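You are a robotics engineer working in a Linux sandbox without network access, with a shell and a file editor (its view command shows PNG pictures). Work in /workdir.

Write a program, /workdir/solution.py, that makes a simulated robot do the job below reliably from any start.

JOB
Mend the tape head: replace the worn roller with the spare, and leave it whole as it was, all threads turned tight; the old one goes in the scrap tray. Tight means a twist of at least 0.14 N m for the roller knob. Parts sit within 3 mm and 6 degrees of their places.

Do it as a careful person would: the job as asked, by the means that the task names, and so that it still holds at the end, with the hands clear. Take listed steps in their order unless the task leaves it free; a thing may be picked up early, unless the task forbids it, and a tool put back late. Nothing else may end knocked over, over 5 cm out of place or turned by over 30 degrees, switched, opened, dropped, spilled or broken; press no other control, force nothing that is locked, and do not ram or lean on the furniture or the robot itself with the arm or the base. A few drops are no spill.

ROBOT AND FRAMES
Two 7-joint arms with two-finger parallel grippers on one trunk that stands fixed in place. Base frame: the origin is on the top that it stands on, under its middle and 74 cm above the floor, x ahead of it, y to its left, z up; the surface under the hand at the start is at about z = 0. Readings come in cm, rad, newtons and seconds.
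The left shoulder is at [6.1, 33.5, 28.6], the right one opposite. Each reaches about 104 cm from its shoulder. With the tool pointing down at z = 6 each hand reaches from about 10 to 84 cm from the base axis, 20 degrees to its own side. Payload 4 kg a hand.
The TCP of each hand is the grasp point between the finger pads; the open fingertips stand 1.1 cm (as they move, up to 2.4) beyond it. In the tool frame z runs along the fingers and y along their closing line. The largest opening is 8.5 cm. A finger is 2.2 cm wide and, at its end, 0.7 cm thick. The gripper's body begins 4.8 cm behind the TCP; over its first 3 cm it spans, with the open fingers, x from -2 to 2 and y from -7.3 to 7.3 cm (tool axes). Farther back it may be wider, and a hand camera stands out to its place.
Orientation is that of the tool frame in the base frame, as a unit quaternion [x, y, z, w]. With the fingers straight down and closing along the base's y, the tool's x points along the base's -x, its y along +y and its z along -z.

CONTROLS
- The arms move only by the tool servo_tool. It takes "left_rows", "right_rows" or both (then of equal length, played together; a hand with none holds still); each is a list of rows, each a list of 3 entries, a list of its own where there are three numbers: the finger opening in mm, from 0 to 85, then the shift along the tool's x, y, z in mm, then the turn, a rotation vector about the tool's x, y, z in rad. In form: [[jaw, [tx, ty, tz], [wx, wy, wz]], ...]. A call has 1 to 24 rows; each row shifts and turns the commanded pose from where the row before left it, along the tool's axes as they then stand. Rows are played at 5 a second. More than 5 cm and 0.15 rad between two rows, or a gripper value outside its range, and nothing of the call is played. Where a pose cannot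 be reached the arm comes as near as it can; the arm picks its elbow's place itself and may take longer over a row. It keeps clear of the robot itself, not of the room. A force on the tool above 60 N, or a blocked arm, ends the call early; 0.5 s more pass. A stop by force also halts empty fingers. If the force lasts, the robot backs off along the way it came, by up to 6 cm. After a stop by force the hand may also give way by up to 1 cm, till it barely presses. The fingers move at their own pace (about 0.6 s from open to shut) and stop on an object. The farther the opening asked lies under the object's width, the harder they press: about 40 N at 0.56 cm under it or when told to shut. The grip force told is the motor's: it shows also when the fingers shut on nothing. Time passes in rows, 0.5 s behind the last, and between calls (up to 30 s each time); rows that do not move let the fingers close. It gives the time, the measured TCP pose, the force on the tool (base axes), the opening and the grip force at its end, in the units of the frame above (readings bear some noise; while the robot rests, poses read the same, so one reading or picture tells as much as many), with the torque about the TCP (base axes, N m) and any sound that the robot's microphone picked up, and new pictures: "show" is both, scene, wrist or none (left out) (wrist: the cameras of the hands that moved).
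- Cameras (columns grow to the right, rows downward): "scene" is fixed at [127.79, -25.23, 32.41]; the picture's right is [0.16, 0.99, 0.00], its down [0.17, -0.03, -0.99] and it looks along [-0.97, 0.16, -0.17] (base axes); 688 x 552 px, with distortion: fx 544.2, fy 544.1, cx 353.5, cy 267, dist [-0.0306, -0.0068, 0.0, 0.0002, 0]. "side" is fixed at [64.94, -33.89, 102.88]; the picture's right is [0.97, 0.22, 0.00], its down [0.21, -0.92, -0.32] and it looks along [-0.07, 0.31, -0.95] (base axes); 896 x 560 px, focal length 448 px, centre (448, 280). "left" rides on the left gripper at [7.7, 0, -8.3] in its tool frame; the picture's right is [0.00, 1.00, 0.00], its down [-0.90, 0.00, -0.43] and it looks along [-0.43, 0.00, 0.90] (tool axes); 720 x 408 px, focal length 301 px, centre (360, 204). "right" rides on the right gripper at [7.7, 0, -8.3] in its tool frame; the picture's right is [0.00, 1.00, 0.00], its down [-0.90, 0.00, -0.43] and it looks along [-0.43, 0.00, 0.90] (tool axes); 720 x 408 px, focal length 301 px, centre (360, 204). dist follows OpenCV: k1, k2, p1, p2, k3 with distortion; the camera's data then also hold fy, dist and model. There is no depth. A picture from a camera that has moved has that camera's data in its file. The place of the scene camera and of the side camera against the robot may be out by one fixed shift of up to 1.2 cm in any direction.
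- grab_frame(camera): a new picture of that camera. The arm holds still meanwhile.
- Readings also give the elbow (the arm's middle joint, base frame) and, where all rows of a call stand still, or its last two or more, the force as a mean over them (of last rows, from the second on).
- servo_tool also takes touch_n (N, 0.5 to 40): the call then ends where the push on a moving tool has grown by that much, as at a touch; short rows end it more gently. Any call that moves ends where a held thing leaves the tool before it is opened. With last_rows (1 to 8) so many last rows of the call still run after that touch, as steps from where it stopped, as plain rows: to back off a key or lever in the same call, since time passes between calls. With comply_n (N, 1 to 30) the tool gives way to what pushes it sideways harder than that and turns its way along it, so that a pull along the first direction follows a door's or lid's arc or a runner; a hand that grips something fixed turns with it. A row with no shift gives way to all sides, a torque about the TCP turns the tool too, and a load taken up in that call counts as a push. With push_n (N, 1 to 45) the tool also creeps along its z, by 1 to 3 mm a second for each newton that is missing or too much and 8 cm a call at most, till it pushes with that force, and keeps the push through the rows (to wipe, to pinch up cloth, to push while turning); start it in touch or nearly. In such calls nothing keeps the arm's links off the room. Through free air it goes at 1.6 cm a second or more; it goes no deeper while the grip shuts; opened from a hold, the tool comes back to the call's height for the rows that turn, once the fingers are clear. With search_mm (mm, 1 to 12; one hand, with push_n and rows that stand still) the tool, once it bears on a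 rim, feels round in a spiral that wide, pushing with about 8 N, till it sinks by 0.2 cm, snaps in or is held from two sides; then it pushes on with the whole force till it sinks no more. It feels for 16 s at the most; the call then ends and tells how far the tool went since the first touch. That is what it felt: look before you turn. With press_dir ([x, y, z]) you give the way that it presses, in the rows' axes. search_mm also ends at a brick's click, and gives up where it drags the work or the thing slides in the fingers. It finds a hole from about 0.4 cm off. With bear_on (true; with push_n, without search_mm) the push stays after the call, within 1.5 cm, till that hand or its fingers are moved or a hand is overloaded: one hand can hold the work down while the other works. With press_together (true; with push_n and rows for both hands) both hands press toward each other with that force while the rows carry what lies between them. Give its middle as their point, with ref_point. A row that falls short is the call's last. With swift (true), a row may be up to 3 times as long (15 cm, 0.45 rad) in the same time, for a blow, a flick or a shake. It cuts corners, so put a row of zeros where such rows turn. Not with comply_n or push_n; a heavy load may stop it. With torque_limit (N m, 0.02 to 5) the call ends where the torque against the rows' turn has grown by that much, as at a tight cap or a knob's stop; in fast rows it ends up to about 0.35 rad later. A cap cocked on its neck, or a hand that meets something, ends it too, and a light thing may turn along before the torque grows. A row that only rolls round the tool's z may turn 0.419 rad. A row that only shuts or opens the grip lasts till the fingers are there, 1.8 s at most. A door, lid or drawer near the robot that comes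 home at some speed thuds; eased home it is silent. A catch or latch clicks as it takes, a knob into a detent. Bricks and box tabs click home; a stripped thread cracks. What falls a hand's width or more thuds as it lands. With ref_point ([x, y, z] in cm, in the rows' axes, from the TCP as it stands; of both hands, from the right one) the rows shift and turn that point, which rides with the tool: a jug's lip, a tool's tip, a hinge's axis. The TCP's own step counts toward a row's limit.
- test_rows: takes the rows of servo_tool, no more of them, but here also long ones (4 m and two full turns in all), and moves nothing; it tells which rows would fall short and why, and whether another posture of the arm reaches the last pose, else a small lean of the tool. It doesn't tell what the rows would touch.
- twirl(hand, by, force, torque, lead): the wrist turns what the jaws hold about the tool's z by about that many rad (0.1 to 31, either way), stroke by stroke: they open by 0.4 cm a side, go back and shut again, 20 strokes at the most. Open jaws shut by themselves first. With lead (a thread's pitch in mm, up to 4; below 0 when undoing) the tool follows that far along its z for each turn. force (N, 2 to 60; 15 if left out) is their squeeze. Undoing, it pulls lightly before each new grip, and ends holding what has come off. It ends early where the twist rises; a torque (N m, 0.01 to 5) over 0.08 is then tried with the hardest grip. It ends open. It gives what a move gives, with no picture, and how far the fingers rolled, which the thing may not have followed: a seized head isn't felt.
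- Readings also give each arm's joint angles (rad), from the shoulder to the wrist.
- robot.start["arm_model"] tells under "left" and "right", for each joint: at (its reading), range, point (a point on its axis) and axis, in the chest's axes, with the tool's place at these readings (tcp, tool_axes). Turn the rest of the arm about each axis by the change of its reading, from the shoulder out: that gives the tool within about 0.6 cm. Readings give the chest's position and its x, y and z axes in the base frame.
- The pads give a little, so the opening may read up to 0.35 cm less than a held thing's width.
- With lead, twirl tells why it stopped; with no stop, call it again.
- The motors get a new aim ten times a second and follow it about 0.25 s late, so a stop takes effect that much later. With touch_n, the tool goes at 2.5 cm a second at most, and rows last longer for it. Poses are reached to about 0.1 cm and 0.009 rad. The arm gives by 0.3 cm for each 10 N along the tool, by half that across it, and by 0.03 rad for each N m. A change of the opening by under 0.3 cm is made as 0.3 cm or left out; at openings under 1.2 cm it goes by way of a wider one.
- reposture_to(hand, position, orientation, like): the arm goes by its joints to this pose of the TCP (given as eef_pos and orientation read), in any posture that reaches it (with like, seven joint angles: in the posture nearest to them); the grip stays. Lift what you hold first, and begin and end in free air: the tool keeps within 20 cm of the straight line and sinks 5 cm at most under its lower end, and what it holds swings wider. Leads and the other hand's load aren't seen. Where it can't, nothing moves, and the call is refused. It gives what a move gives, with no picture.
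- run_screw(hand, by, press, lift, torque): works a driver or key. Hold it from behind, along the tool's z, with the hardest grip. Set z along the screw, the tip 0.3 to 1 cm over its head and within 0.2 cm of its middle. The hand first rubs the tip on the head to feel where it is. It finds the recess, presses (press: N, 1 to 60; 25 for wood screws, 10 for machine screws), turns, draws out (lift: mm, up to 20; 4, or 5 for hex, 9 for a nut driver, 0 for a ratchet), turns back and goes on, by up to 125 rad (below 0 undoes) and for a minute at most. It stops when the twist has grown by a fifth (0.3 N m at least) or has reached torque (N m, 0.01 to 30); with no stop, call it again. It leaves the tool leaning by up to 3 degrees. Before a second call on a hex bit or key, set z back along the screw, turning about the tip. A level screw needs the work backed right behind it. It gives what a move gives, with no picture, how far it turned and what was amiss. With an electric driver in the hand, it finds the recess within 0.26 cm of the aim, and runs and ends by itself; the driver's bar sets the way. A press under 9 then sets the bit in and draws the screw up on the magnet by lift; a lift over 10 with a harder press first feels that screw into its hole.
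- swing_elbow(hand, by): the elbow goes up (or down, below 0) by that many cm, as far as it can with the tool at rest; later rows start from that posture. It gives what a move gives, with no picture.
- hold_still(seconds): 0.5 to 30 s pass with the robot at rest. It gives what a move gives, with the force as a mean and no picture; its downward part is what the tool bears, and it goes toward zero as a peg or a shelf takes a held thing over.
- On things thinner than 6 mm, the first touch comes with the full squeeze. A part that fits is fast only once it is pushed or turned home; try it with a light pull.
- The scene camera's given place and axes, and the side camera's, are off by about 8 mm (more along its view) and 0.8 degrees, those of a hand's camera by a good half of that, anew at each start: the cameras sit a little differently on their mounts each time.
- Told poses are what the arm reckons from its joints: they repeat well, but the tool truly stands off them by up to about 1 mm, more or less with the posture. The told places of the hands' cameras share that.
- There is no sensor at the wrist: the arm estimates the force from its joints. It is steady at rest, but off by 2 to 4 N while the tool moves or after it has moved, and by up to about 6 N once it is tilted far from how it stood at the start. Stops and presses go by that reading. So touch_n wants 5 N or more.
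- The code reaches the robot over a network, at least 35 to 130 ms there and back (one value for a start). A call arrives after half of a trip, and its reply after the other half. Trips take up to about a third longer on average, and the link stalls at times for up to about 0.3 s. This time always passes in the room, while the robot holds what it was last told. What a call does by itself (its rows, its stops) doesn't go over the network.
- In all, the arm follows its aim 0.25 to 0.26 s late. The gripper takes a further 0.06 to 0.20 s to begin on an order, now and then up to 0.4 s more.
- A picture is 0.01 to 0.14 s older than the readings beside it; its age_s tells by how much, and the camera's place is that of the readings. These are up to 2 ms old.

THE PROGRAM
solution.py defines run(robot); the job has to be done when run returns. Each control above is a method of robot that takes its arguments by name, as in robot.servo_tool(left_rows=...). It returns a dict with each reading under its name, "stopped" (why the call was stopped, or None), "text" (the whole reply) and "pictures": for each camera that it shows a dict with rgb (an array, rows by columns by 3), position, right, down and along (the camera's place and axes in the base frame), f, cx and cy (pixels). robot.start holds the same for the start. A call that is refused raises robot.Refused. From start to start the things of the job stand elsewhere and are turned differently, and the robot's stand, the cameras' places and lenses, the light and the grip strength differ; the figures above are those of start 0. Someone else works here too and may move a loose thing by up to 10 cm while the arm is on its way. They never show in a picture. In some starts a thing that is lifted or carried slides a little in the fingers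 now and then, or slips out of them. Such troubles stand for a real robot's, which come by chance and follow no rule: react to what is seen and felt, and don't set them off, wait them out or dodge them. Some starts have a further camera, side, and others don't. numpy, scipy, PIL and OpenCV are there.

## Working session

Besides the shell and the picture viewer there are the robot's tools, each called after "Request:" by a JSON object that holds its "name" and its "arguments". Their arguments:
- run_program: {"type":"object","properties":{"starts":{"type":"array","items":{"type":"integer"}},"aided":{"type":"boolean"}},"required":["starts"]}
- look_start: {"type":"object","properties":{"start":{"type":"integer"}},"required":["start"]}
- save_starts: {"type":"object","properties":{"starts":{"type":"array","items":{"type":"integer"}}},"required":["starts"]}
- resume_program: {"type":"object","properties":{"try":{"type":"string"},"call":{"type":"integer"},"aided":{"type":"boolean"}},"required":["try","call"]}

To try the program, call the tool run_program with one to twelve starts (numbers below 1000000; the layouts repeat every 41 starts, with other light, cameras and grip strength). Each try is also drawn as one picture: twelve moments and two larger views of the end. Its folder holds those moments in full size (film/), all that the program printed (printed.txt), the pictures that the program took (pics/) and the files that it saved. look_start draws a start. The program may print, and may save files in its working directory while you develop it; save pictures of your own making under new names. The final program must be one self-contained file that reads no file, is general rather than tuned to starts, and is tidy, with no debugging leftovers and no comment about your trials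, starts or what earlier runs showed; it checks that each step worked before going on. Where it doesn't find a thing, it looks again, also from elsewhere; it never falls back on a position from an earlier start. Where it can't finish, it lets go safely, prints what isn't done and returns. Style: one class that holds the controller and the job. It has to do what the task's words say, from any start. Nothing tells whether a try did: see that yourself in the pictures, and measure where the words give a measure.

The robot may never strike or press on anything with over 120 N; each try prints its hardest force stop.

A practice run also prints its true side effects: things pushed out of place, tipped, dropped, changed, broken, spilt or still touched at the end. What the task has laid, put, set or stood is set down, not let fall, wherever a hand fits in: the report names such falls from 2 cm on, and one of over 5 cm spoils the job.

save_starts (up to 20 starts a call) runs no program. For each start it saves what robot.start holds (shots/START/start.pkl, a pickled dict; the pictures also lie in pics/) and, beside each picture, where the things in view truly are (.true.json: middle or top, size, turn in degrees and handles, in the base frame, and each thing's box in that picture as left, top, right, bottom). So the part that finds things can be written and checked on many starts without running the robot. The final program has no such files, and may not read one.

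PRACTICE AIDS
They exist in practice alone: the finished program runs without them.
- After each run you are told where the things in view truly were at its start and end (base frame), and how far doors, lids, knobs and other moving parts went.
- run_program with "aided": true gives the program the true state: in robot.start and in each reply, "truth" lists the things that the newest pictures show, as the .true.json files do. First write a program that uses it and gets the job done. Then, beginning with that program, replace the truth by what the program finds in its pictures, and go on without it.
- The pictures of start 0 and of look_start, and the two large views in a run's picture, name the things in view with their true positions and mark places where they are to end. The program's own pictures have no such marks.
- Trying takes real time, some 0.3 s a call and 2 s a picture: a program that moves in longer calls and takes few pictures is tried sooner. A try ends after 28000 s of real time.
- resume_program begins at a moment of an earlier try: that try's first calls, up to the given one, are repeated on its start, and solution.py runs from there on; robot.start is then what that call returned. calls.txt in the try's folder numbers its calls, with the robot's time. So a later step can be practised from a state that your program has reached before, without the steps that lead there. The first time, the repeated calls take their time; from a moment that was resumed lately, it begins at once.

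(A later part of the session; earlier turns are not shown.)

View /workdir/v/a.png

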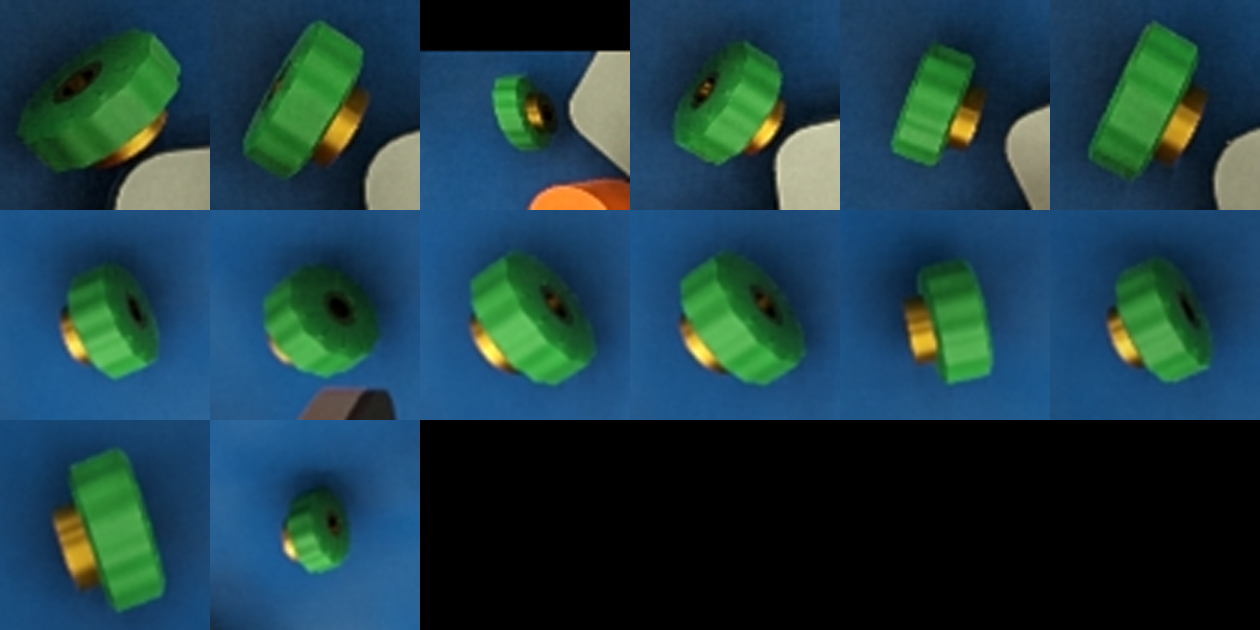

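```bash
cd /workdir && wc -l main.py && sed -n 1,420p main.py
```

```text
1042 main.py
"""Mends a tape head: the worn roller goes to the scrap tray and the spare takes its place.

Lengths are in cm and angles in rad. Everything is found with the hand cameras.
"""
from itertools import permutations
from types import SimpleNamespace

import cv2
import numpy as np
from scipy.ndimage import gaussian_filter1d
from scipy.optimize import least_squares
from scipy.spatial.transform import Rotation

UP = np.array([0.0, 0.0, 1.0])
AROUND = np.linspace(0, 2 * np.pi, 48, endpoint=False)

# The loose parts. A part's pose is the centre of its top and its axis. "grip" is the TCP's height
# over the top, "ring" the radius of the bright ring on the top, "blend" the mix of red, green and
# blue in which that ring stands out, "outline" its circles as (depth under the top, radius).
ROLLER = dict(width=4.0, length=5.0, grip=-1.5, ring=0.875, blend=(0, 0, 1), outline=((0, 2.0), (5.0, 2.0)))
PARTS = {
    "knob": SimpleNamespace(width=2.85, length=1.7, grip=0.9, ring=0.56, blend=(1, -0.5, 0),
                            outline=((0, 1.0), (0.15, 1.42), (1.15, 1.42), (1.7, 0.8))),
    "spare": SimpleNamespace(**ROLLER),
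    "worn roller": SimpleNamespace(**ROLLER),
}
ORANGE_BLEND = (0.3, 1, -1.3)
TRAY_LENGTH, TRAY_WIDTH, TRAY_RIM, TRAY_FLOOR = 15.0, 11.0, 3.0, 0.4
LEAFLET_HEIGHT = 27.0

# The tape head, from the worn roller's axle: x toward the wiping roller, y toward the plate.
ROLLER_SPACING = 17.0
SEAT, STUD_TOP, KNOB_TOP = 1.8, 7.7, 8.6
PITCH_MM = 1.0
TIGHT = 0.14
RED_ARMS = ((2.3, 4.6, 1.8), (14.7, 4.6, 1.8))
HUB = (8.5, 11.8, 8.0)
# Obstacles are upright cylinders: (x, y, radius, height).
HEAD_BODY = ((17, 0, 1.6, 8.6), (-1, 7.8, 0.8, 7.5), (18, 7.8, 0.8, 7.5), (8.5, 13.5, 4.7, 9.3),
             (3.6, 7.3, 1.2, 2.6), (13.4, 7.3, 1.2, 2.6), (0.3, 0.6, 1.5, 1.8), (1.8, 3.6, 1.6, 1.8),
             (15.2, 3.6, 1.6, 1.8), (-0.5, 6, 4.5, 0.8), (5.5, 6, 4, 0.8), (11.5, 6, 4, 0.8),
             (17.5, 6, 4.5, 0.8))
TRUNK = ((6, 33, 5.5, 35), (6, -33, 5.5, 35), (0, 0, 5, 10), (3.5, 0, 3, 10), (-2.5, 0, 4, 100))

# The arm. Fingers and hand are spheres (x, y, z, radius) in the tool frame; a finger's y counts
# from its pad.
UPPER_ARM, FOREARM, WRIST = 42.1, 31.4, 31.0
FINGER = ((0.55, 0.35, 1.5, 0.6), (-0.55, 0.35, 1.5, 0.6), (0.5, 0.6, 0.0, 0.8), (-0.5, 0.6, 0.0, 0.8),
          (0, 1.3, -1.8, 1.5), (0, 2.1, -4.0, 1.8))
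HAND = ((0, 4.6, -6.8, 2.0), (0, -4.6, -6.8, 2.0), (0, 0, -7, 2.3), (0, 0, -11.5, 4.0), (7.2, 0, -10, 2.8),
        (0, 0, -17, 4.7), (0, 0, -24, 4.7), (0, 0, -31, 5.0))
TURNS = np.linspace(-2.2, 2.2, 45)
LEANS = np.linspace(-0.7, 1.4, 22)
OPEN_MM = 85.0
ROOM, SLIDE = 1.8, 1.4

# Places to look from: (reach from the shoulder, bearing toward the other arm, lean).
LOOKOUTS = ((36, 0.75, -0.1), (41, 0.28, 0.0), (41, 0.28, 0.7), (55, 0.5, 0.7))
DETOURS = ((42, 0.7), (42, 0.0), (60, 0.4))
HIGH, HOVER, LOW = 42.0, 14.0, 8.0
CELLS = np.stack(np.meshgrid(np.arange(-15.0, 125), np.arange(-70.0, 70), indexing="ij"), -1)


class TapeHeadRepair:
    """The controller and the job. A step that goes wrong raises RuntimeError and is tried again."""

    def __init__(self, robot):
        self.robot = robot
        self.reading = robot.start
        self.hand = "right"
        self.jaw = OPEN_MM
        self.held = None
        self.mount_error = {"left": np.zeros(6), "right": np.zeros(6)}
        self.ring_radius = {name: part.ring for name, part in PARTS.items()}
        self.places = {}
        self.fixtures = list(TRUNK)
        self.dead_ends = []
        self.mat = self.axle = self.wiper = self.tray = None

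    # ---------------------------------------------------------------- the job

    def run(self):
        steps = (("find the tape head, the spare and the tray", self.survey),
                 ("measure the tape head", self.measure_head),
                 ("unscrew the knob", self.unscrew_knob),
                 ("set the knob aside", self.park_knob),
                 ("put the worn roller in the tray", self.scrap_worn_roller),
                 ("fit the spare", self.fit_spare),
                 ("screw the knob tight", self.fit_knob))
        for index, (_, step) in enumerate(steps):
            if not self.attempt(step):
                print("Not done: " + "; ".join(text for text, _ in steps[index:]) + ".")
                break
        else:
            print("The tape head is mended.")
        self.attempt(self.withdraw)

    def attempt(self, step, tries=12):
        for number in range(tries):
            try:
                if number:
                    self.back_off()
                step()
                return True
            except (RuntimeError, self.robot.Refused) as trouble:
                print(f"{step.__name__}: {trouble}")
        return False

    def survey(self):
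        """Looks the table over with both hands and picks the one that will do the work."""
        hands = ("left", "right")
        for self.hand in hands:
            self.move(self.level(self.pose()[0], HIGH))
        for self.hand in hands:
            self.unfold()
        views = []
        for turn in (0.0, 0.8, -0.8):
            for self.hand in hands:
                views += self.scan((turn,))
                self.travel(self.lookout(38, -0.95), 0.0, 0.0)
            head, self.tray = self.find_head(views), self.find_tray(views)
            spares = [place for view in views for place in self.sightings(view, "spare")]
            if head and self.tray and spares:
                break
        else:
            raise RuntimeError("not everything is in view")
        self.axle, self.wiper = head
        self.places["spare"] = max(spares, key=lambda a: sum(np.linalg.norm(a - b) < 3 for b in spares))
        self.map_table(views)
        behind = self.on_head((ROLLER_SPACING / 2, 30, 0))
        self.hand = min(hands, key=lambda hand: np.linalg.norm(self.places["spare"] - self.shoulder(hand))
                        - np.linalg.norm(behind - self.shoulder(hand)))
        self.fixtures += [(*self.shoulder(hand)[:2], 7.5, 75) for hand in hands if hand != self.hand]

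    def measure_head(self):
        """Finds the axle, and how the camera really sits on the hand, from several views of the knob."""
        sights = []
        for turn, height, shift in ((0, 21, 0), (1.5, 17, 3), (1.5, 12.5, 0), (0, 12.5, 0),
                                    (-1.5, 12.5, 0), (-1.5, 17, -3)):
            self.travel(self.level(self.axle + shift, height), turn, 0.0)
            view = self.look()
            ring = self.find_ring([view], "knob", self.level(self.axle, KNOB_TOP))
            if ring:
                sights.append((view, self.project(view, ring.top)))
                self.axle = self.level(self.cast(view, sights[-1][1], KNOB_TOP), 0)
        if len(sights) < 4:
            raise RuntimeError("the knob is not seen well")

        def misfit(x):
            errors = [self.project(self.mounted(view, x[:6]), x[6:]) - pixel for view, pixel in sights]
            return np.r_[np.ravel(errors) / 0.5, x[:3] / 0.4, x[3:6] / 0.008, (x[8] - KNOB_TOP) / 0.05]

        fit = least_squares(misfit, np.r_[np.zeros(6), self.level(self.axle, KNOB_TOP)], loss="soft_l1")
        if np.abs(fit.fun[:2 * len(sights)]).mean() > 2:
            raise RuntimeError("the views of the knob disagree")
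        self.mount_error[self.hand], self.axle = fit.x[:6], self.level(fit.x[6:], 0)
        self.hover(self.wiper)
        view = self.look()
        ring = self.find_ring([view], "knob", self.level(self.wiper, KNOB_TOP))
        if not ring:
            raise RuntimeError("the wiping roller is not seen")
        self.wiper = self.level(self.cast(view, self.project(view, ring.top), KNOB_TOP), 0)
        self.fixtures += [(*self.on_head((x, y, 0))[:2], radius, top) for x, y, radius, top in HEAD_BODY]
        self.places["knob"] = self.level(self.axle, KNOB_TOP - PARTS["knob"].length / 2)
        self.places["worn roller"] = self.axle

    def unscrew_knob(self):
        for _ in range(6):
            self.straddle_knob()
            self.act("twirl", hand=self.hand, by=-13.0, lead=-PITCH_MM)
            if self.gap() < PARTS["knob"].width + 0.4:
                break
        else:
            raise RuntimeError("the knob does not come off")
        self.squeeze("knob")
        tcp = self.pose()[0]
        if self.move(tcp + 2.5 * UP, step=0.3, touch_n=10) and self.grips("knob"):
            raise RuntimeError("the knob is still on its thread")
        self.carry("knob", self.pose()[0] - 0.5 * UP, UP)

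    def park_knob(self):
        if not self.holding():
            if np.linalg.norm((self.locate("knob").top - self.axle)[:2]) > 8:
                return
            self.pick("knob")
        self.set_aside(self.axle)
        self.locate("knob")

    def scrap_worn_roller(self):
        name = "worn roller"
        self.locate_tray()
        if not self.holding():
            if self.places[name] is self.axle:
                self.pull_worn_roller()
            elif self.in_tray(self.locate(name)):
                return
            else:
                self.pick(name)
        self.carry_to(self.tray.centre, LEANS)
        tray = self.find_tray([self.look()])
        if tray and np.linalg.norm(tray.centre - self.tray.centre) > 3:
            self.locate_tray()
            self.carry_to(self.tray.centre, LEANS)
        self.set_down(TRAY_FLOOR)
        self.locate_tray()
        if not self.in_tray(self.locate(name)):
            raise RuntimeError("the worn roller is not in the tray")

    def pull_worn_roller(self):
        """Draws the roller off its axle, with a lean of the hand that also reaches into the tray."""
        name, part = "worn roller", PARTS["worn roller"]
        top = self.level(self.axle, SEAT + part.length)
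        place = top + part.grip * UP
        lean = self.stance(self.level(self.tray.centre, place[2])).lean
        stance = self.stance(place, self.opening(name), lean=lean, axle=False)
        self.reach(stance, self.opening(name))
        self.squeeze(name)
        if not self.grips(name):
            raise RuntimeError("the worn roller is not in the fingers")
        if self.move(place + 1.5 * UP, step=0.3, touch_n=12) and self.grips(name):
            raise RuntimeError("the worn roller is stuck")
        self.carry(name, top + self.pose()[0] - place, UP)
        self.move(place + 8 * UP, step=0.8)

    def fit_spare(self):
        name, part = "spare", PARTS["spare"]
        if not self.holding() and self.by_axle(name) and self.seated(self.locate(name)):
            return
        self.fetch(name, 0.3)
        stance = self.stance(self.level(self.axle, SEAT + part.length + part.grip), self.opening(name),
                             lean=self.upright_lean(), axle=False, load=False)
        self.travel(stance.place + 10 * UP, stance.turn, stance.lean)
        self.align(STUD_TOP + 0.6)
        self.lower_to(SEAT - 0.3, 6)
        if self.load_pose()[0][2] - part.length > STUD_TOP - 1.5:
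            self.play([0.0] * 3, push_n=6, search_mm=5, press_dir=(-UP @ self.pose()[1]).tolist())
            self.lower_to(SEAT - 0.3, 6)
        if self.load_pose()[0][2] - part.length > SEAT + 0.4:
            self.lower_to(SEAT - 0.3, 14, comply_n=4)
        self.measure_load()
        if self.load_pose()[0][2] - part.length > SEAT + 1.5:
            raise RuntimeError("the spare does not go on the axle")
        self.release()
        if not self.seated(self.locate(name)):
            raise RuntimeError("the spare is not seated")

    def fit_knob(self):
        if self.holding() or not (self.by_axle("knob") and self.on_axle(self.locate("knob"))):
            self.start_thread()
        for _ in range(6):
            self.straddle_knob()
            if self.act("twirl", hand=self.hand, by=13.0, lead=PITCH_MM, torque=0.3):
                break
        twist = self.snug_knob()
        knob = self.locate("knob")
        if not self.on_axle(knob) or knob.top[2] > KNOB_TOP + 0.2:
            raise RuntimeError("the knob is not down on its seat")
        if twist < 1.5 * TIGHT:
            raise RuntimeError("the knob is not tight")
        print(f"The knob held a twist of {twist:.2f} N m.")

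    def start_thread(self):
        """Sets the knob on the stud and turns it till a light pull shows that the thread has caught."""
        self.fetch("knob", 0.1)
        self.travel(self.level(self.axle, 13.0), 1.5, 0.0)
        self.align(STUD_TOP + 0.4)
        self.lower_to(STUD_TOP - 1.0, 5)
        self.play([0.2] * 15, push_n=4)
        tcp = self.pose()[0]
        self.move(tcp + 0.8 * UP, step=0.1, touch_n=8)
        if not self.holding() or self.pose()[0][2] > tcp[2] + 0.35:
            raise RuntimeError("the thread has not caught")
        self.set_jaw(self.opening("knob"))
        self.held, self.places["knob"] = None, self.level(self.axle, KNOB_TOP - PARTS["knob"].length / 2)

    def snug_knob(self):
        """Turns the knob against its stop in small steps and returns the twist that it bore."""
        self.straddle_knob()
        self.squeeze("knob")
        twists = []
        while len(twists) < 30 and self.grips("knob") and (len(twists) < 4 or np.mean(twists[-4:]) < 2.5 * TIGHT):
            self.play([0.03])
            twists.append(self.reading[self.hand + "_torque"][2])
        self.set_jaw(self.opening("knob"))
        return max((np.mean(twists[k:k + 4]) for k in range(len(twists) - 3)), default=0.0)

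    def straddle_knob(self):
        """Brings the open fingers round the knob on the axle."""
        place = self.level(self.axle, KNOB_TOP + PARTS["knob"].grip)
        if np.linalg.norm(self.pose()[0] - place) > 1.5:
            stance = SimpleNamespace(place=place, turn=0.0, lean=0.0)
            self.reach(stance, self.opening("knob"))
        self.set_jaw(self.opening("knob"))
        self.follow(self.way(place, 0.0, 0.0))
        self.settle(place, self.attitude(place, 0.0, 0.0))

    def withdraw(self):
        if self.holding():
            self.set_aside(self.pose()[0])
        self.back_off()
        self.travel(self.lookout(41, 0.0), 0.0, 0.0)

    def by_axle(self, name):
        return np.linalg.norm((self.places[name] - self.axle)[:2]) < 4

    def on_axle(self, pose):
        return np.linalg.norm((pose.top - self.axle)[:2]) < 0.35 and pose.axis[2] > np.cos(0.15)

    def seated(self, pose):
        return self.on_axle(pose) and abs(pose.top[2] - PARTS["spare"].length - SEAT) < 0.3

    def in_tray(self, pose):
        offset = np.abs((self.middle("worn roller", pose) - self.tray.centre) @ self.tray.axes)
        return offset[0] < TRAY_LENGTH / 2 - 1 and offset[1] < TRAY_WIDTH / 2 - 1 and offset[2] < 3.5

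    # ---------------------------------------------------------------- picking up and setting down

    def fetch(self, name, most_lean):
        """Takes a part so that it is upright while the hand leans by no more than most_lean."""
        for _ in range(6):
            if not self.holding():
                self.pick(name)
            if abs(self.upright_lean()) <= most_lean:
                return
            self.set_aside(self.pose()[0])
        raise RuntimeError(f"the {name} cannot be taken upright")

    def pick(self, name):
        """Takes a loose part, standing or fallen, and looks again on the way in case it has moved."""
        part = PARTS[name]
        for _ in range(5):
            pose = self.locate(name)
            stance = self.grasp_stance(name, pose)
            self.set_jaw(self.opening(name))
            self.travel(stance.place + 6 * UP, stance.turn, stance.lean)
            if self.has_moved(name, pose):
                continue
            if self.move(stance.place, step=0.5, touch_n=8):
                self.move(stance.place + 6 * UP)
                continue
            self.settle(stance.place, self.attitude(stance.place, stance.turn, stance.lean))
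            if self.has_moved(name, pose):
                self.move(stance.place + 6 * UP)
                continue
            self.set_jaw(10 * part.width + 5)
            self.set_jaw(10 * part.width - 2)
            self.carry(name, pose.top, pose.axis)
            self.move(stance.place + 0.6 * UP, step=0.3)
            self.squeeze(name)
            self.move(stance.place + 3 * UP, step=1.0)
            self.measure_load()
            return
        raise RuntimeError(f"the fingers do not get round the {name}")

    def grasp_stance(self, name, pose):
        """A stance whose fingers close across the part's axis."""
        part = PARTS[name]
        ignore = dict(ignore=name, axle=not self.on_axle(pose))
        tip = np.arccos(np.clip(pose.axis[2], -1, 1))
        if tip < 0.2:
            return self.stance(pose.top + part.grip * UP, self.opening(name), **ignore)
        place = pose.top - pose.axis * (0.6 if name == "knob" else part.length / 2)
        heading = self.wrap(np.arctan2(pose.axis[1], pose.axis[0]) - self.bearing(place))
        if tip > np.pi - 0.2:
            return self.stance(place, self.opening(name), lean=-0.6, depth=1.0, **ignore)
        if name == "worn roller":
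            return self.stance(place, self.opening(name), turns=(heading, self.wrap(heading + np.pi)), depth=1.0, **ignore)
        options = [(heading, max(-tip, -0.6)), (self.wrap(heading + np.pi), min(tip, 1.0))]
        stances = [self.stance(place, self.opening(name), turns=(turn,), lean=lean, depth=1.0, needed=False, **ignore)
                   for turn, lean in options]
        return max(stances, key=lambda stance: stance.score)

    def has_moved(self, name, pose):
        """Whether the part's patch is no longer where its outline should show."""
        def centroid(pixels):
            moments = cv2.moments(cv2.convexHull(np.float32(pixels)))
            return np.array([moments["m10"], moments["m01"]]) / max(moments["m00"], 1)

        view = self.look()
        expected = centroid(self.project(view, self.outline(name, pose.top, pose.axis)))
        slack = 0.5 * view.f / np.linalg.norm(pose.top - view.at)
        outlines, _ = cv2.findContours(view.masks[name], cv2.RETR_EXTERNAL, cv2.CHAIN_APPROX_SIMPLE)
        return all(np.linalg.norm(centroid(outline) - expected) > slack for outline in outlines)

    def reach(self, stance, opening):
        self.set_jaw(opening)
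        self.travel(stance.place + 5 * UP, stance.turn, stance.lean)
        if self.move(stance.place, step=0.5, touch_n=8):
            raise RuntimeError("the fingers meet something")
        self.settle(stance.place, self.attitude(stance.place, stance.turn, stance.lean))

    def set_aside(self, near):
        """Sets the held part down, upright if the hand can lean that far, on the nearest free mat."""
        lean = np.clip(self.upright_lean(), -0.6, 1.15)
        cells = CELLS[::2, ::2][cv2.distanceTransform(self.mat, cv2.DIST_L2, 5)[::2, ::2] > 6]
        things = self.obstacles()
        room = (np.linalg.norm(cells[:, None] - things[:, :2], axis=2) - things[:, 2]).min(1)
        reach = np.linalg.norm(cells - self.shoulder()[:2], axis=1)
        cells = cells[(room > 8) & (reach > 32) & (reach < 65)]
        for cell in cells[np.argsort(np.linalg.norm(cells - near[:2], axis=1))]:
            spot = np.r_[cell, 0]
            if self.stance(spot + 3.5 * UP, leans=(lean,), lean=lean, load=False, needed=False).score > 0.9:
                self.carry_to(spot, (lean,))
                return self.set_down(0.0)
        raise RuntimeError("there is no free place on the mat")

    def carry_to(self, spot, leans):
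        """Brings the held part over a spot, as nearly upright as the leans allow."""
        name = self.held.name
        stance = self.stance(self.level(spot, 3.5), self.opening(name), leans=leans,
                             lean=np.clip(self.upright_lean(), -0.6, 1.15), load=False)
        axes = self.attitude(stance.place, stance.turn, stance.lean)
        middle = axes @ self.middle(name, self.held)
        self.travel(self.level(spot - middle, LOW), stance.turn, stance.lean)

    def set_down(self, floor):
        name = self.held.name
        self.measure_load()
        if not self.lower_to(floor - 1.5, 6):
            raise RuntimeError(f"the {name} does not touch down")
```

```bash
cd /workdir && sed -n 420,760p main.py
```

```text
            raise RuntimeError(f"the {name} does not touch down")
        self.measure_load()
        if self.load_bottom() > floor + 1.2:
            raise RuntimeError(f"something is under the {name}")
        self.release()

    def align(self, height):
        """Holds the part upright with its foot over the axle, going by how it really sits in the fingers."""
        name = self.held.name
        for _ in range(8):
            if not self.measure_load():
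                raise RuntimeError(f"the {name} is not seen in the fingers")
            tcp, axes = self.pose()
            top, axis = self.load_pose()
            righting = np.cross(axis, UP)
            if np.linalg.norm(righting) < (0.06 if name == "knob" else 0.015):
                righting, axis = np.zeros(3), UP
            foot = top - axis * PARTS[name].length
            goal = self.level(self.axle, height)
            if not righting.any() and np.linalg.norm((goal - foot)[:2]) < 0.06 and abs(height - foot[2]) < 0.2:
                return
            if np.linalg.norm((goal - foot)[:2]) > 0.5:
                goal[2] = max(height + 0.8, foot[2])
            righted = Rotation.from_rotvec(righting).as_matrix()
            self.move(goal + righted @ (tcp - foot), righted @ axes, step=0.5, touch_n=8)

    def lower_to(self, height, force, **options):
        """Lowers the held part's bottom to a height; tells whether it touched something on the way."""
        touched = self.move(self.pose()[0] + (height - self.load_bottom()) * UP, step=0.2, touch_n=force, **options)
        self.check_load()
        return touched

    def release(self):
        name = self.held.name
        top, axis = self.load_pose()
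        self.set_jaw(10 * PARTS[name].width + 4)
        self.set_jaw(self.opening(name))
        self.held, self.places[name] = None, top - axis * PARTS[name].length / 2
        self.move(self.pose()[0] + 6 * UP, step=1.5)

    def back_off(self):
        """Frees the hand after a mishap; it keeps a loose part, and lets go of anything else."""
        self.act("hold_still", seconds=1.0)
        if not self.holding():
            self.set_jaw(min(max(10 * self.gap() + 14, 45), OPEN_MM))
        tcp = self.pose()[0]
        if tcp[2] < HOVER and self.move(self.level(tcp, HOVER), step=0.5, touch_n=15) and self.holding():
            self.release()

    # ---------------------------------------------------------------- the part in the fingers

    def opening(self, name):
        return 10 * PARTS[name].width + 16

    def squeeze(self, name):
        self.set_jaw(10 * PARTS[name].width - 8)

    def gap(self):
        return self.reading[self.hand + "_finger_gap"]

    def grips(self, name):
        """Whether something of the part's width keeps the fingers from closing."""
        return max(PARTS[name].width - 0.45, self.jaw / 10 + 0.3) < self.gap() < PARTS[name].width + 0.6

    def carry(self, name, top, axis):
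        """Notes a part's pose in the tool frame."""
        tcp, axes = self.pose()
        self.held = SimpleNamespace(name=name, top=(top - tcp) @ axes, axis=axis @ axes)
        self.places.pop(name, None)

    def holding(self):
        """Whether a part is still held; one that has slipped out is taken to be under the hand."""
        if self.held and not self.grips(self.held.name):
            self.places[self.held.name] = self.level(self.pose()[0], 2.0)
            self.held = None
        return self.held is not None

    def check_load(self):
        if not self.holding():
            raise RuntimeError("the part is no longer in the fingers")

    def load_pose(self):
        tcp, axes = self.pose()
        return tcp + axes @ self.held.top, axes @ self.held.axis

    def load_bottom(self):
        return self.outline(self.held.name, *self.load_pose())[:, 2].min()

    def upright_lean(self):
        """The lean of the hand at which the held part stands upright."""
        return np.arctan2(self.held.axis[0], -self.held.axis[2])

    def measure_load(self):
        self.check_load()
        name = self.held.name
        ring = self.find_ring([self.look()], name, *self.load_pose())
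        if ring and np.linalg.norm(ring.top - self.pose()[0]) < 4:
            self.carry(name, ring.top, ring.axis)
            return True
        return False

    # ---------------------------------------------------------------- finding things

    def locate(self, name):
        """A loose part's pose: looked for where it was last seen, then from further and further away."""
        for guess in self.guesses(name):
            pose = self.inspect(name, guess)
            if pose:
                self.places[name] = self.middle(name, pose)
                return pose
        raise RuntimeError(f"the {name} is nowhere to be seen")

    def guesses(self, name):
        yield self.places[name]
        yield from self.sightings(self.look(), name)
        for view in self.scan((0.0, 0.8, -0.8)):
            yield from self.sightings(view, name)

    def inspect(self, name, guess):
        """Measures a part from several sides: by its ring if it stands, else by its outline."""
        bearing = self.bearing(guess)
        self.set_jaw(OPEN_MM)
        views, pose = [], None
        for along, across in ((0, 4), (0, -4), (-7, 0), (7, 0), (0, -9), (0, 9)):
            if len(views) < 3 and self.hover(guess + Rotation.from_rotvec(bearing * UP).apply((along, across, 0))):
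                views.append(self.look())
                if len(views) == 2 and (pose := self.standing(views, name, guess)):
                    return pose
        pose = self.fit_outline(views, name, guess)
        return pose and (self.standing(views, name, self.middle(name, pose)) or pose)

    def standing(self, views, name, middle):
        """The part's pose if it stands upright about there."""
        ring = self.find_ring(views, name, middle + PARTS[name].length / 2 * UP)
        if ring and ring.axis[2] > np.cos(0.2):
            self.ring_radius[name] = ring.radius
            return SimpleNamespace(top=ring.top, axis=UP)
        return None

    def locate_tray(self):
        for _ in range(4):
            centre = self.tray.centre
            self.hover(centre, HOVER + 4)
            tray = self.find_tray([self.look()]) or next(
                filter(None, (self.find_tray([view]) for view in self.scan((0.0, 0.8, -0.8)))), None)
            if not tray:
                break
            self.tray = tray
            if np.linalg.norm(tray.centre - centre) < 2.5:
                return
        raise RuntimeError("the tray is not found")

    def find_head(self, views):
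        """Two knobs the right way apart, with the red arms and the hub behind and a brown roller under the first."""
        knobs = [patch.place for view in views for patch in self.patches(view, "knob", KNOB_TOP - 0.3)]
        best, best_score = None, 4
        for first, second in permutations(knobs, 2):
            if abs(np.linalg.norm(second - first) - ROLLER_SPACING) < 1.5:
                pair = self.level(first, 0), self.level(second, 0)
                score = 0
                for view in views:
                    toward = self.level(view.at - first, 0)
                    flank = self.level(first, 4.5) + 2 * toward / np.linalg.norm(toward)
                    marks = [("red", self.on_head(point, *pair)) for point in RED_ARMS]
                    marks += [("dark", self.on_head(HUB, *pair)), ("worn roller", flank),
                              ("knob", first), ("knob", second)]
                    hits = sum(self.sample(view, colour, point) for colour, point in marks)
                    score += hits if hits >= 3 else 0
                if score > best_score:
                    best, best_score = pair, score
        return best

    def find_tray(self, views):
        """The tray-sized rectangle that covers the most red and the least mat."""
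        cells = self.level(CELLS, TRAY_RIM / 2)
        red, mat = (np.float32(np.any([self.sample(view, colour, cells) for view in views], 0)) for colour in ("red", "mat"))
        offsets = np.stack(np.meshgrid(*[np.arange(-12, 13)] * 2, indexing="ij"), -1)
        best, best_score = None, 0.35 * TRAY_LENGTH * TRAY_WIDTH
        for heading in np.linspace(0, np.pi, 24, endpoint=False):
            axes = Rotation.from_rotvec(heading * UP).as_matrix()
            beyond = (np.abs(offsets @ axes[:2, :2]) - (TRAY_LENGTH / 2, TRAY_WIDTH / 2)).max(-1)
            inside = np.float32(np.clip(0.5 - beyond, 0, 1))
            score = cv2.filter2D(red - mat * (1 - red), -1, inside) - cv2.filter2D(red, -1, (beyond < 2) - inside)
            if score.max() > best_score:
                best_score = score.max()
                best = SimpleNamespace(centre=self.level(CELLS[score == best_score][0], 0), axes=axes)
        return best

    def map_table(self, views):
        """Notes where the mat is bare, and fences off the leaflet: the broad pale patch that hides it."""
        cells = self.level(CELLS, 0)
        mat, pale = (np.uint8(np.any([self.sample(view, colour, cells) for view in views], 0)) for colour in ("mat", "pale"))
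        outlines, _ = cv2.findContours(cv2.morphologyEx(mat, cv2.MORPH_OPEN, np.ones((5, 5))),
                                       cv2.RETR_EXTERNAL, cv2.CHAIN_APPROX_SIMPLE)
        table = cv2.fillConvexPoly(np.zeros_like(mat), cv2.convexHull(max(outlines, key=cv2.contourArea)), 1)
        self.mat = mat & table
        hidden = pale & table & (1 - mat)
        core = cv2.morphologyEx(hidden, cv2.MORPH_OPEN, cv2.getStructuringElement(cv2.MORPH_ELLIPSE, (13, 13)))
        leaflet = hidden & cv2.dilate(core, np.ones((5, 5))) > 0
        plate = np.linalg.norm(cells - self.on_head((ROLLER_SPACING / 2, 5, 0)), axis=2) < 14.5
        self.fixtures += [(x, y, 1.0, LEAFLET_HEIGHT) for x, y in CELLS[::2, ::2][(leaflet & ~plate)[::2, ::2]]]

    def sightings(self, view, name):
        """Places of the patches that may be this part on the mat, and not a print of it or the other knob."""
        return [patch.place for patch in self.patches(view, name, PARTS[name].length / 2) if patch.mat_around > 0.15]

    def patches(self, view, name, height):
        """The patches of a part's colour that are about its size if they lie at this height."""
        count, labels, stats, centres = cv2.connectedComponentsWithStats(view.masks[name])
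        found = []
        for label in range(1, count):
            place = self.cast(view, centres[label], height)
            depth = (place - view.at) @ view.axes[:, 2]
            width = np.sqrt(stats[label, cv2.CC_STAT_AREA] * 4 / np.pi) * depth / view.f
            other_knob = "knob" in self.places and np.linalg.norm(
                self.cast(view, centres[label], KNOB_TOP - 0.3)[:2] - self.wiper[:2]) < 1.5 and name == "knob"
            if 0.55 < width / PARTS[name].width < 2.2 and depth < 110 and not other_knob:
                patch = np.uint8(labels == label)
                around = cv2.dilate(patch, np.ones((11, 11))) > cv2.dilate(patch, np.ones((5, 5)))
                found.append(SimpleNamespace(place=place, pixels=np.argwhere(patch)[:, ::-1],
                                             mat_around=view.masks["mat"][around].mean()))
        return found

    def find_ring(self, views, name, top, axis=UP):
        """Fits the ring on a part's top near the given pose; of a held spare also the lower rim."""
        part, radius = PARTS[name], self.ring_radius[name]
        holes = [self.find_hole(view, name, top, axis) for view in views]
        if any(hole is None for hole in holes):
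            return None

        def offsets(point):
            errors = [self.project(view, point) - hole for view, hole in zip(views, holes)]
            return np.r_[np.ravel(errors), 0.3 * (point - top)]

        def unpack(x):
            tilt = Rotation.from_rotvec(x[3:5] @ self.spokes(axis, np.array([0, np.pi / 2])))
            return x[:3], tilt.apply(axis), x[5]

        def misfit(x, edges):
            centre, normal, size = unpack(x)
            errors = [[(size - radius) / 2]]
            for view, depth, rim, rays in edges:
                middle = centre - depth * normal - view.at
                hits = rays * (middle @ normal / (rays @ normal))[:, None]
                errors.append(np.linalg.norm(hits - middle, axis=1) * (1 if rim else radius / size) - (rim or radius))
            return np.concatenate(errors)

        x = np.r_[least_squares(offsets, top).x, 0, 0, radius]
        for stage in range(5):
            centre, normal, size = unpack(x)
            spokes = self.spokes(normal, AROUND)
            edges = [(view, 0, None, self.edge_rays(view, centre, size * spokes, part.blend)) for view in views]
            outward = spokes @ (views[0].at - centre)
            if name == "spare" and self.held and stage >= 3 and outward.max() > part.width:
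                rim = spokes[np.argsort(outward)[-15:]] * part.width / 2
                rays = self.edge_rays(views[0], centre - part.length * normal, rim, ORANGE_BLEND)
                edges.append((views[0], part.length, part.width / 2, rays))
            fit = least_squares(misfit, x, args=(edges,), loss="cauchy", f_scale=0.02)
            x = fit.x
        centre, normal, size = unpack(x)
        if np.median(np.abs(fit.fun)) > 0.03 or abs(size / part.ring - 1) > 0.12 or len(fit.fun) < 20 * len(views):
            return None
        return SimpleNamespace(top=centre, axis=normal, radius=size)

    def find_hole(self, view, name, top, axis):
        """The pixel near top round which the part's colour leaves a hole of the ring's shape."""
        expected = self.project(view, top)
        rim = self.project(view, top + PARTS[name].ring * self.spokes(axis, AROUND)) - expected
        span = int(min(np.abs(rim).max(), 50)) * 2
        hole, face = (cv2.fillConvexPoly(np.zeros((2 * span + 1,) * 2, np.float32), np.int32(scale * rim + span + 0.5), 1)
                      for scale in (1.0, 1.7))
        kernel = (face - hole) / max((face - hole).sum(), 1) - hole / max(hole.sum(), 1)
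        match = cv2.filter2D(np.float32(view.masks[name]), -1, kernel)
        near = cv2.circle(np.zeros(match.shape, np.uint8), np.int32(expected).tolist(), 3 * span, 1, -1)
        _, best, _, pixel = cv2.minMaxLoc(match, near)
        return np.array(pixel, float) if best > 0.55 else None

    def edge_rays(self, view, centre, spokes, blend):
        """Rays to where the blend of colours falls off near the end of each spoke."""
        steps = np.linspace(0.65, 1.35, 41)
        pixels = np.float32(self.project(view, centre + spokes[:, None] * steps[:, None]))
        profiles = cv2.remap(view.rgb @ np.float32(blend), pixels[..., 0], pixels[..., 1], cv2.INTER_CUBIC,
                             borderMode=cv2.BORDER_REPLICATE)
        fall = -gaussian_filter1d(profiles, 2, axis=1, order=1, mode="nearest")
        strength = fall.max(1)
        weights = np.clip(fall - 0.6 * strength[:, None], 1e-9, None)
        rays = centre + spokes * (weights @ steps / weights.sum(1))[:, None] - view.at
        return rays[strength >= 0.4 * np.percentile(strength, 75)]

    def fit_outline(self, views, name, guess):
        """The pose at which the part's outline matches its patch in every view."""
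        part = PARTS[name]
        directions = np.stack([np.cos(AROUND[::3]), np.sin(AROUND[::3])])
        extents = []
        for view in views:
            patch = min(self.patches(view, name, guess[2]), key=lambda p: np.linalg.norm(p.place - guess), default=None)
            if patch and np.linalg.norm(patch.place - guess) < 7:
                extents.append((view, (patch.pixels @ directions).max(0), patch.place))
        if len(extents) < 2:
            return None

        def unpack(x):
            axis = Rotation.from_euler("ZY", x[3:]).apply(UP)
            return x[:3] + axis * part.length / 2, axis

        def misfit(x):
            points = self.outline(name, *unpack(x))
            return np.ravel([(self.project(view, points) @ directions).max(0) - extent for view, extent, _ in extents])

        middle = np.mean([place for *_, place in extents], 0)
        fit = min((least_squares(misfit, np.r_[middle, heading, tip], loss="soft_l1", max_nfev=30)
                   for heading in AROUND[::12] for tip in (0.3, 1.5, 2.8)), key=lambda fit: fit.cost)
        if np.median(np.abs(fit.fun)) > 2.5:
            return None
        top, axis = unpack(fit.x)
        if name != "knob" and axis[2] < 0:
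            top, axis = top - axis * part.length, -axis
        return SimpleNamespace(top=top, axis=axis)

    # ---------------------------------------------------------------- the camera

    def look(self):
        picture = self.robot.grab_frame(camera=self.hand)["pictures"][self.hand]
        hue, sat, val = cv2.split(cv2.cvtColor(cv2.GaussianBlur(picture["rgb"], (0, 0), 0.8), cv2.COLOR_RGB2HSV))
        orange = (hue >= 7) & (hue <= 21) & (sat > 115) & ((val > 170) | (val + 1.4 * sat > 395))
        masks = {"mat": (hue >= 96) & (hue <= 112) & (sat > 110) & (val > 35),
                 "red": ((hue <= 6) | (hue >= 172)) & (sat > 120) & (val > 70),
                 "pale": (sat < 110) & (val > 90),
                 "dark": (sat < 130) & (val < 130),
                 "knob": (hue >= 42) & (hue <= 85) & (sat > 80) & (val > 30),
                 "spare": orange,
                 "worn roller": (hue >= 5) & (hue <= 20) & (sat > 90) & (val > 15) & (val < 160) & ~orange}
        view = SimpleNamespace(rgb=np.float32(picture["rgb"]), f=picture["f"],
                               centre=np.array([picture["cx"], picture["cy"]]),
                               masks={name: np.uint8(mask) for name, mask in masks.items()},
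                               told_at=np.array(picture["position"]),
                               told_axes=np.array([picture["right"], picture["down"], picture["along"]]).T)
        return self.mounted(view, self.mount_error[self.hand])

    @staticmethod
    def mounted(view, error):
```

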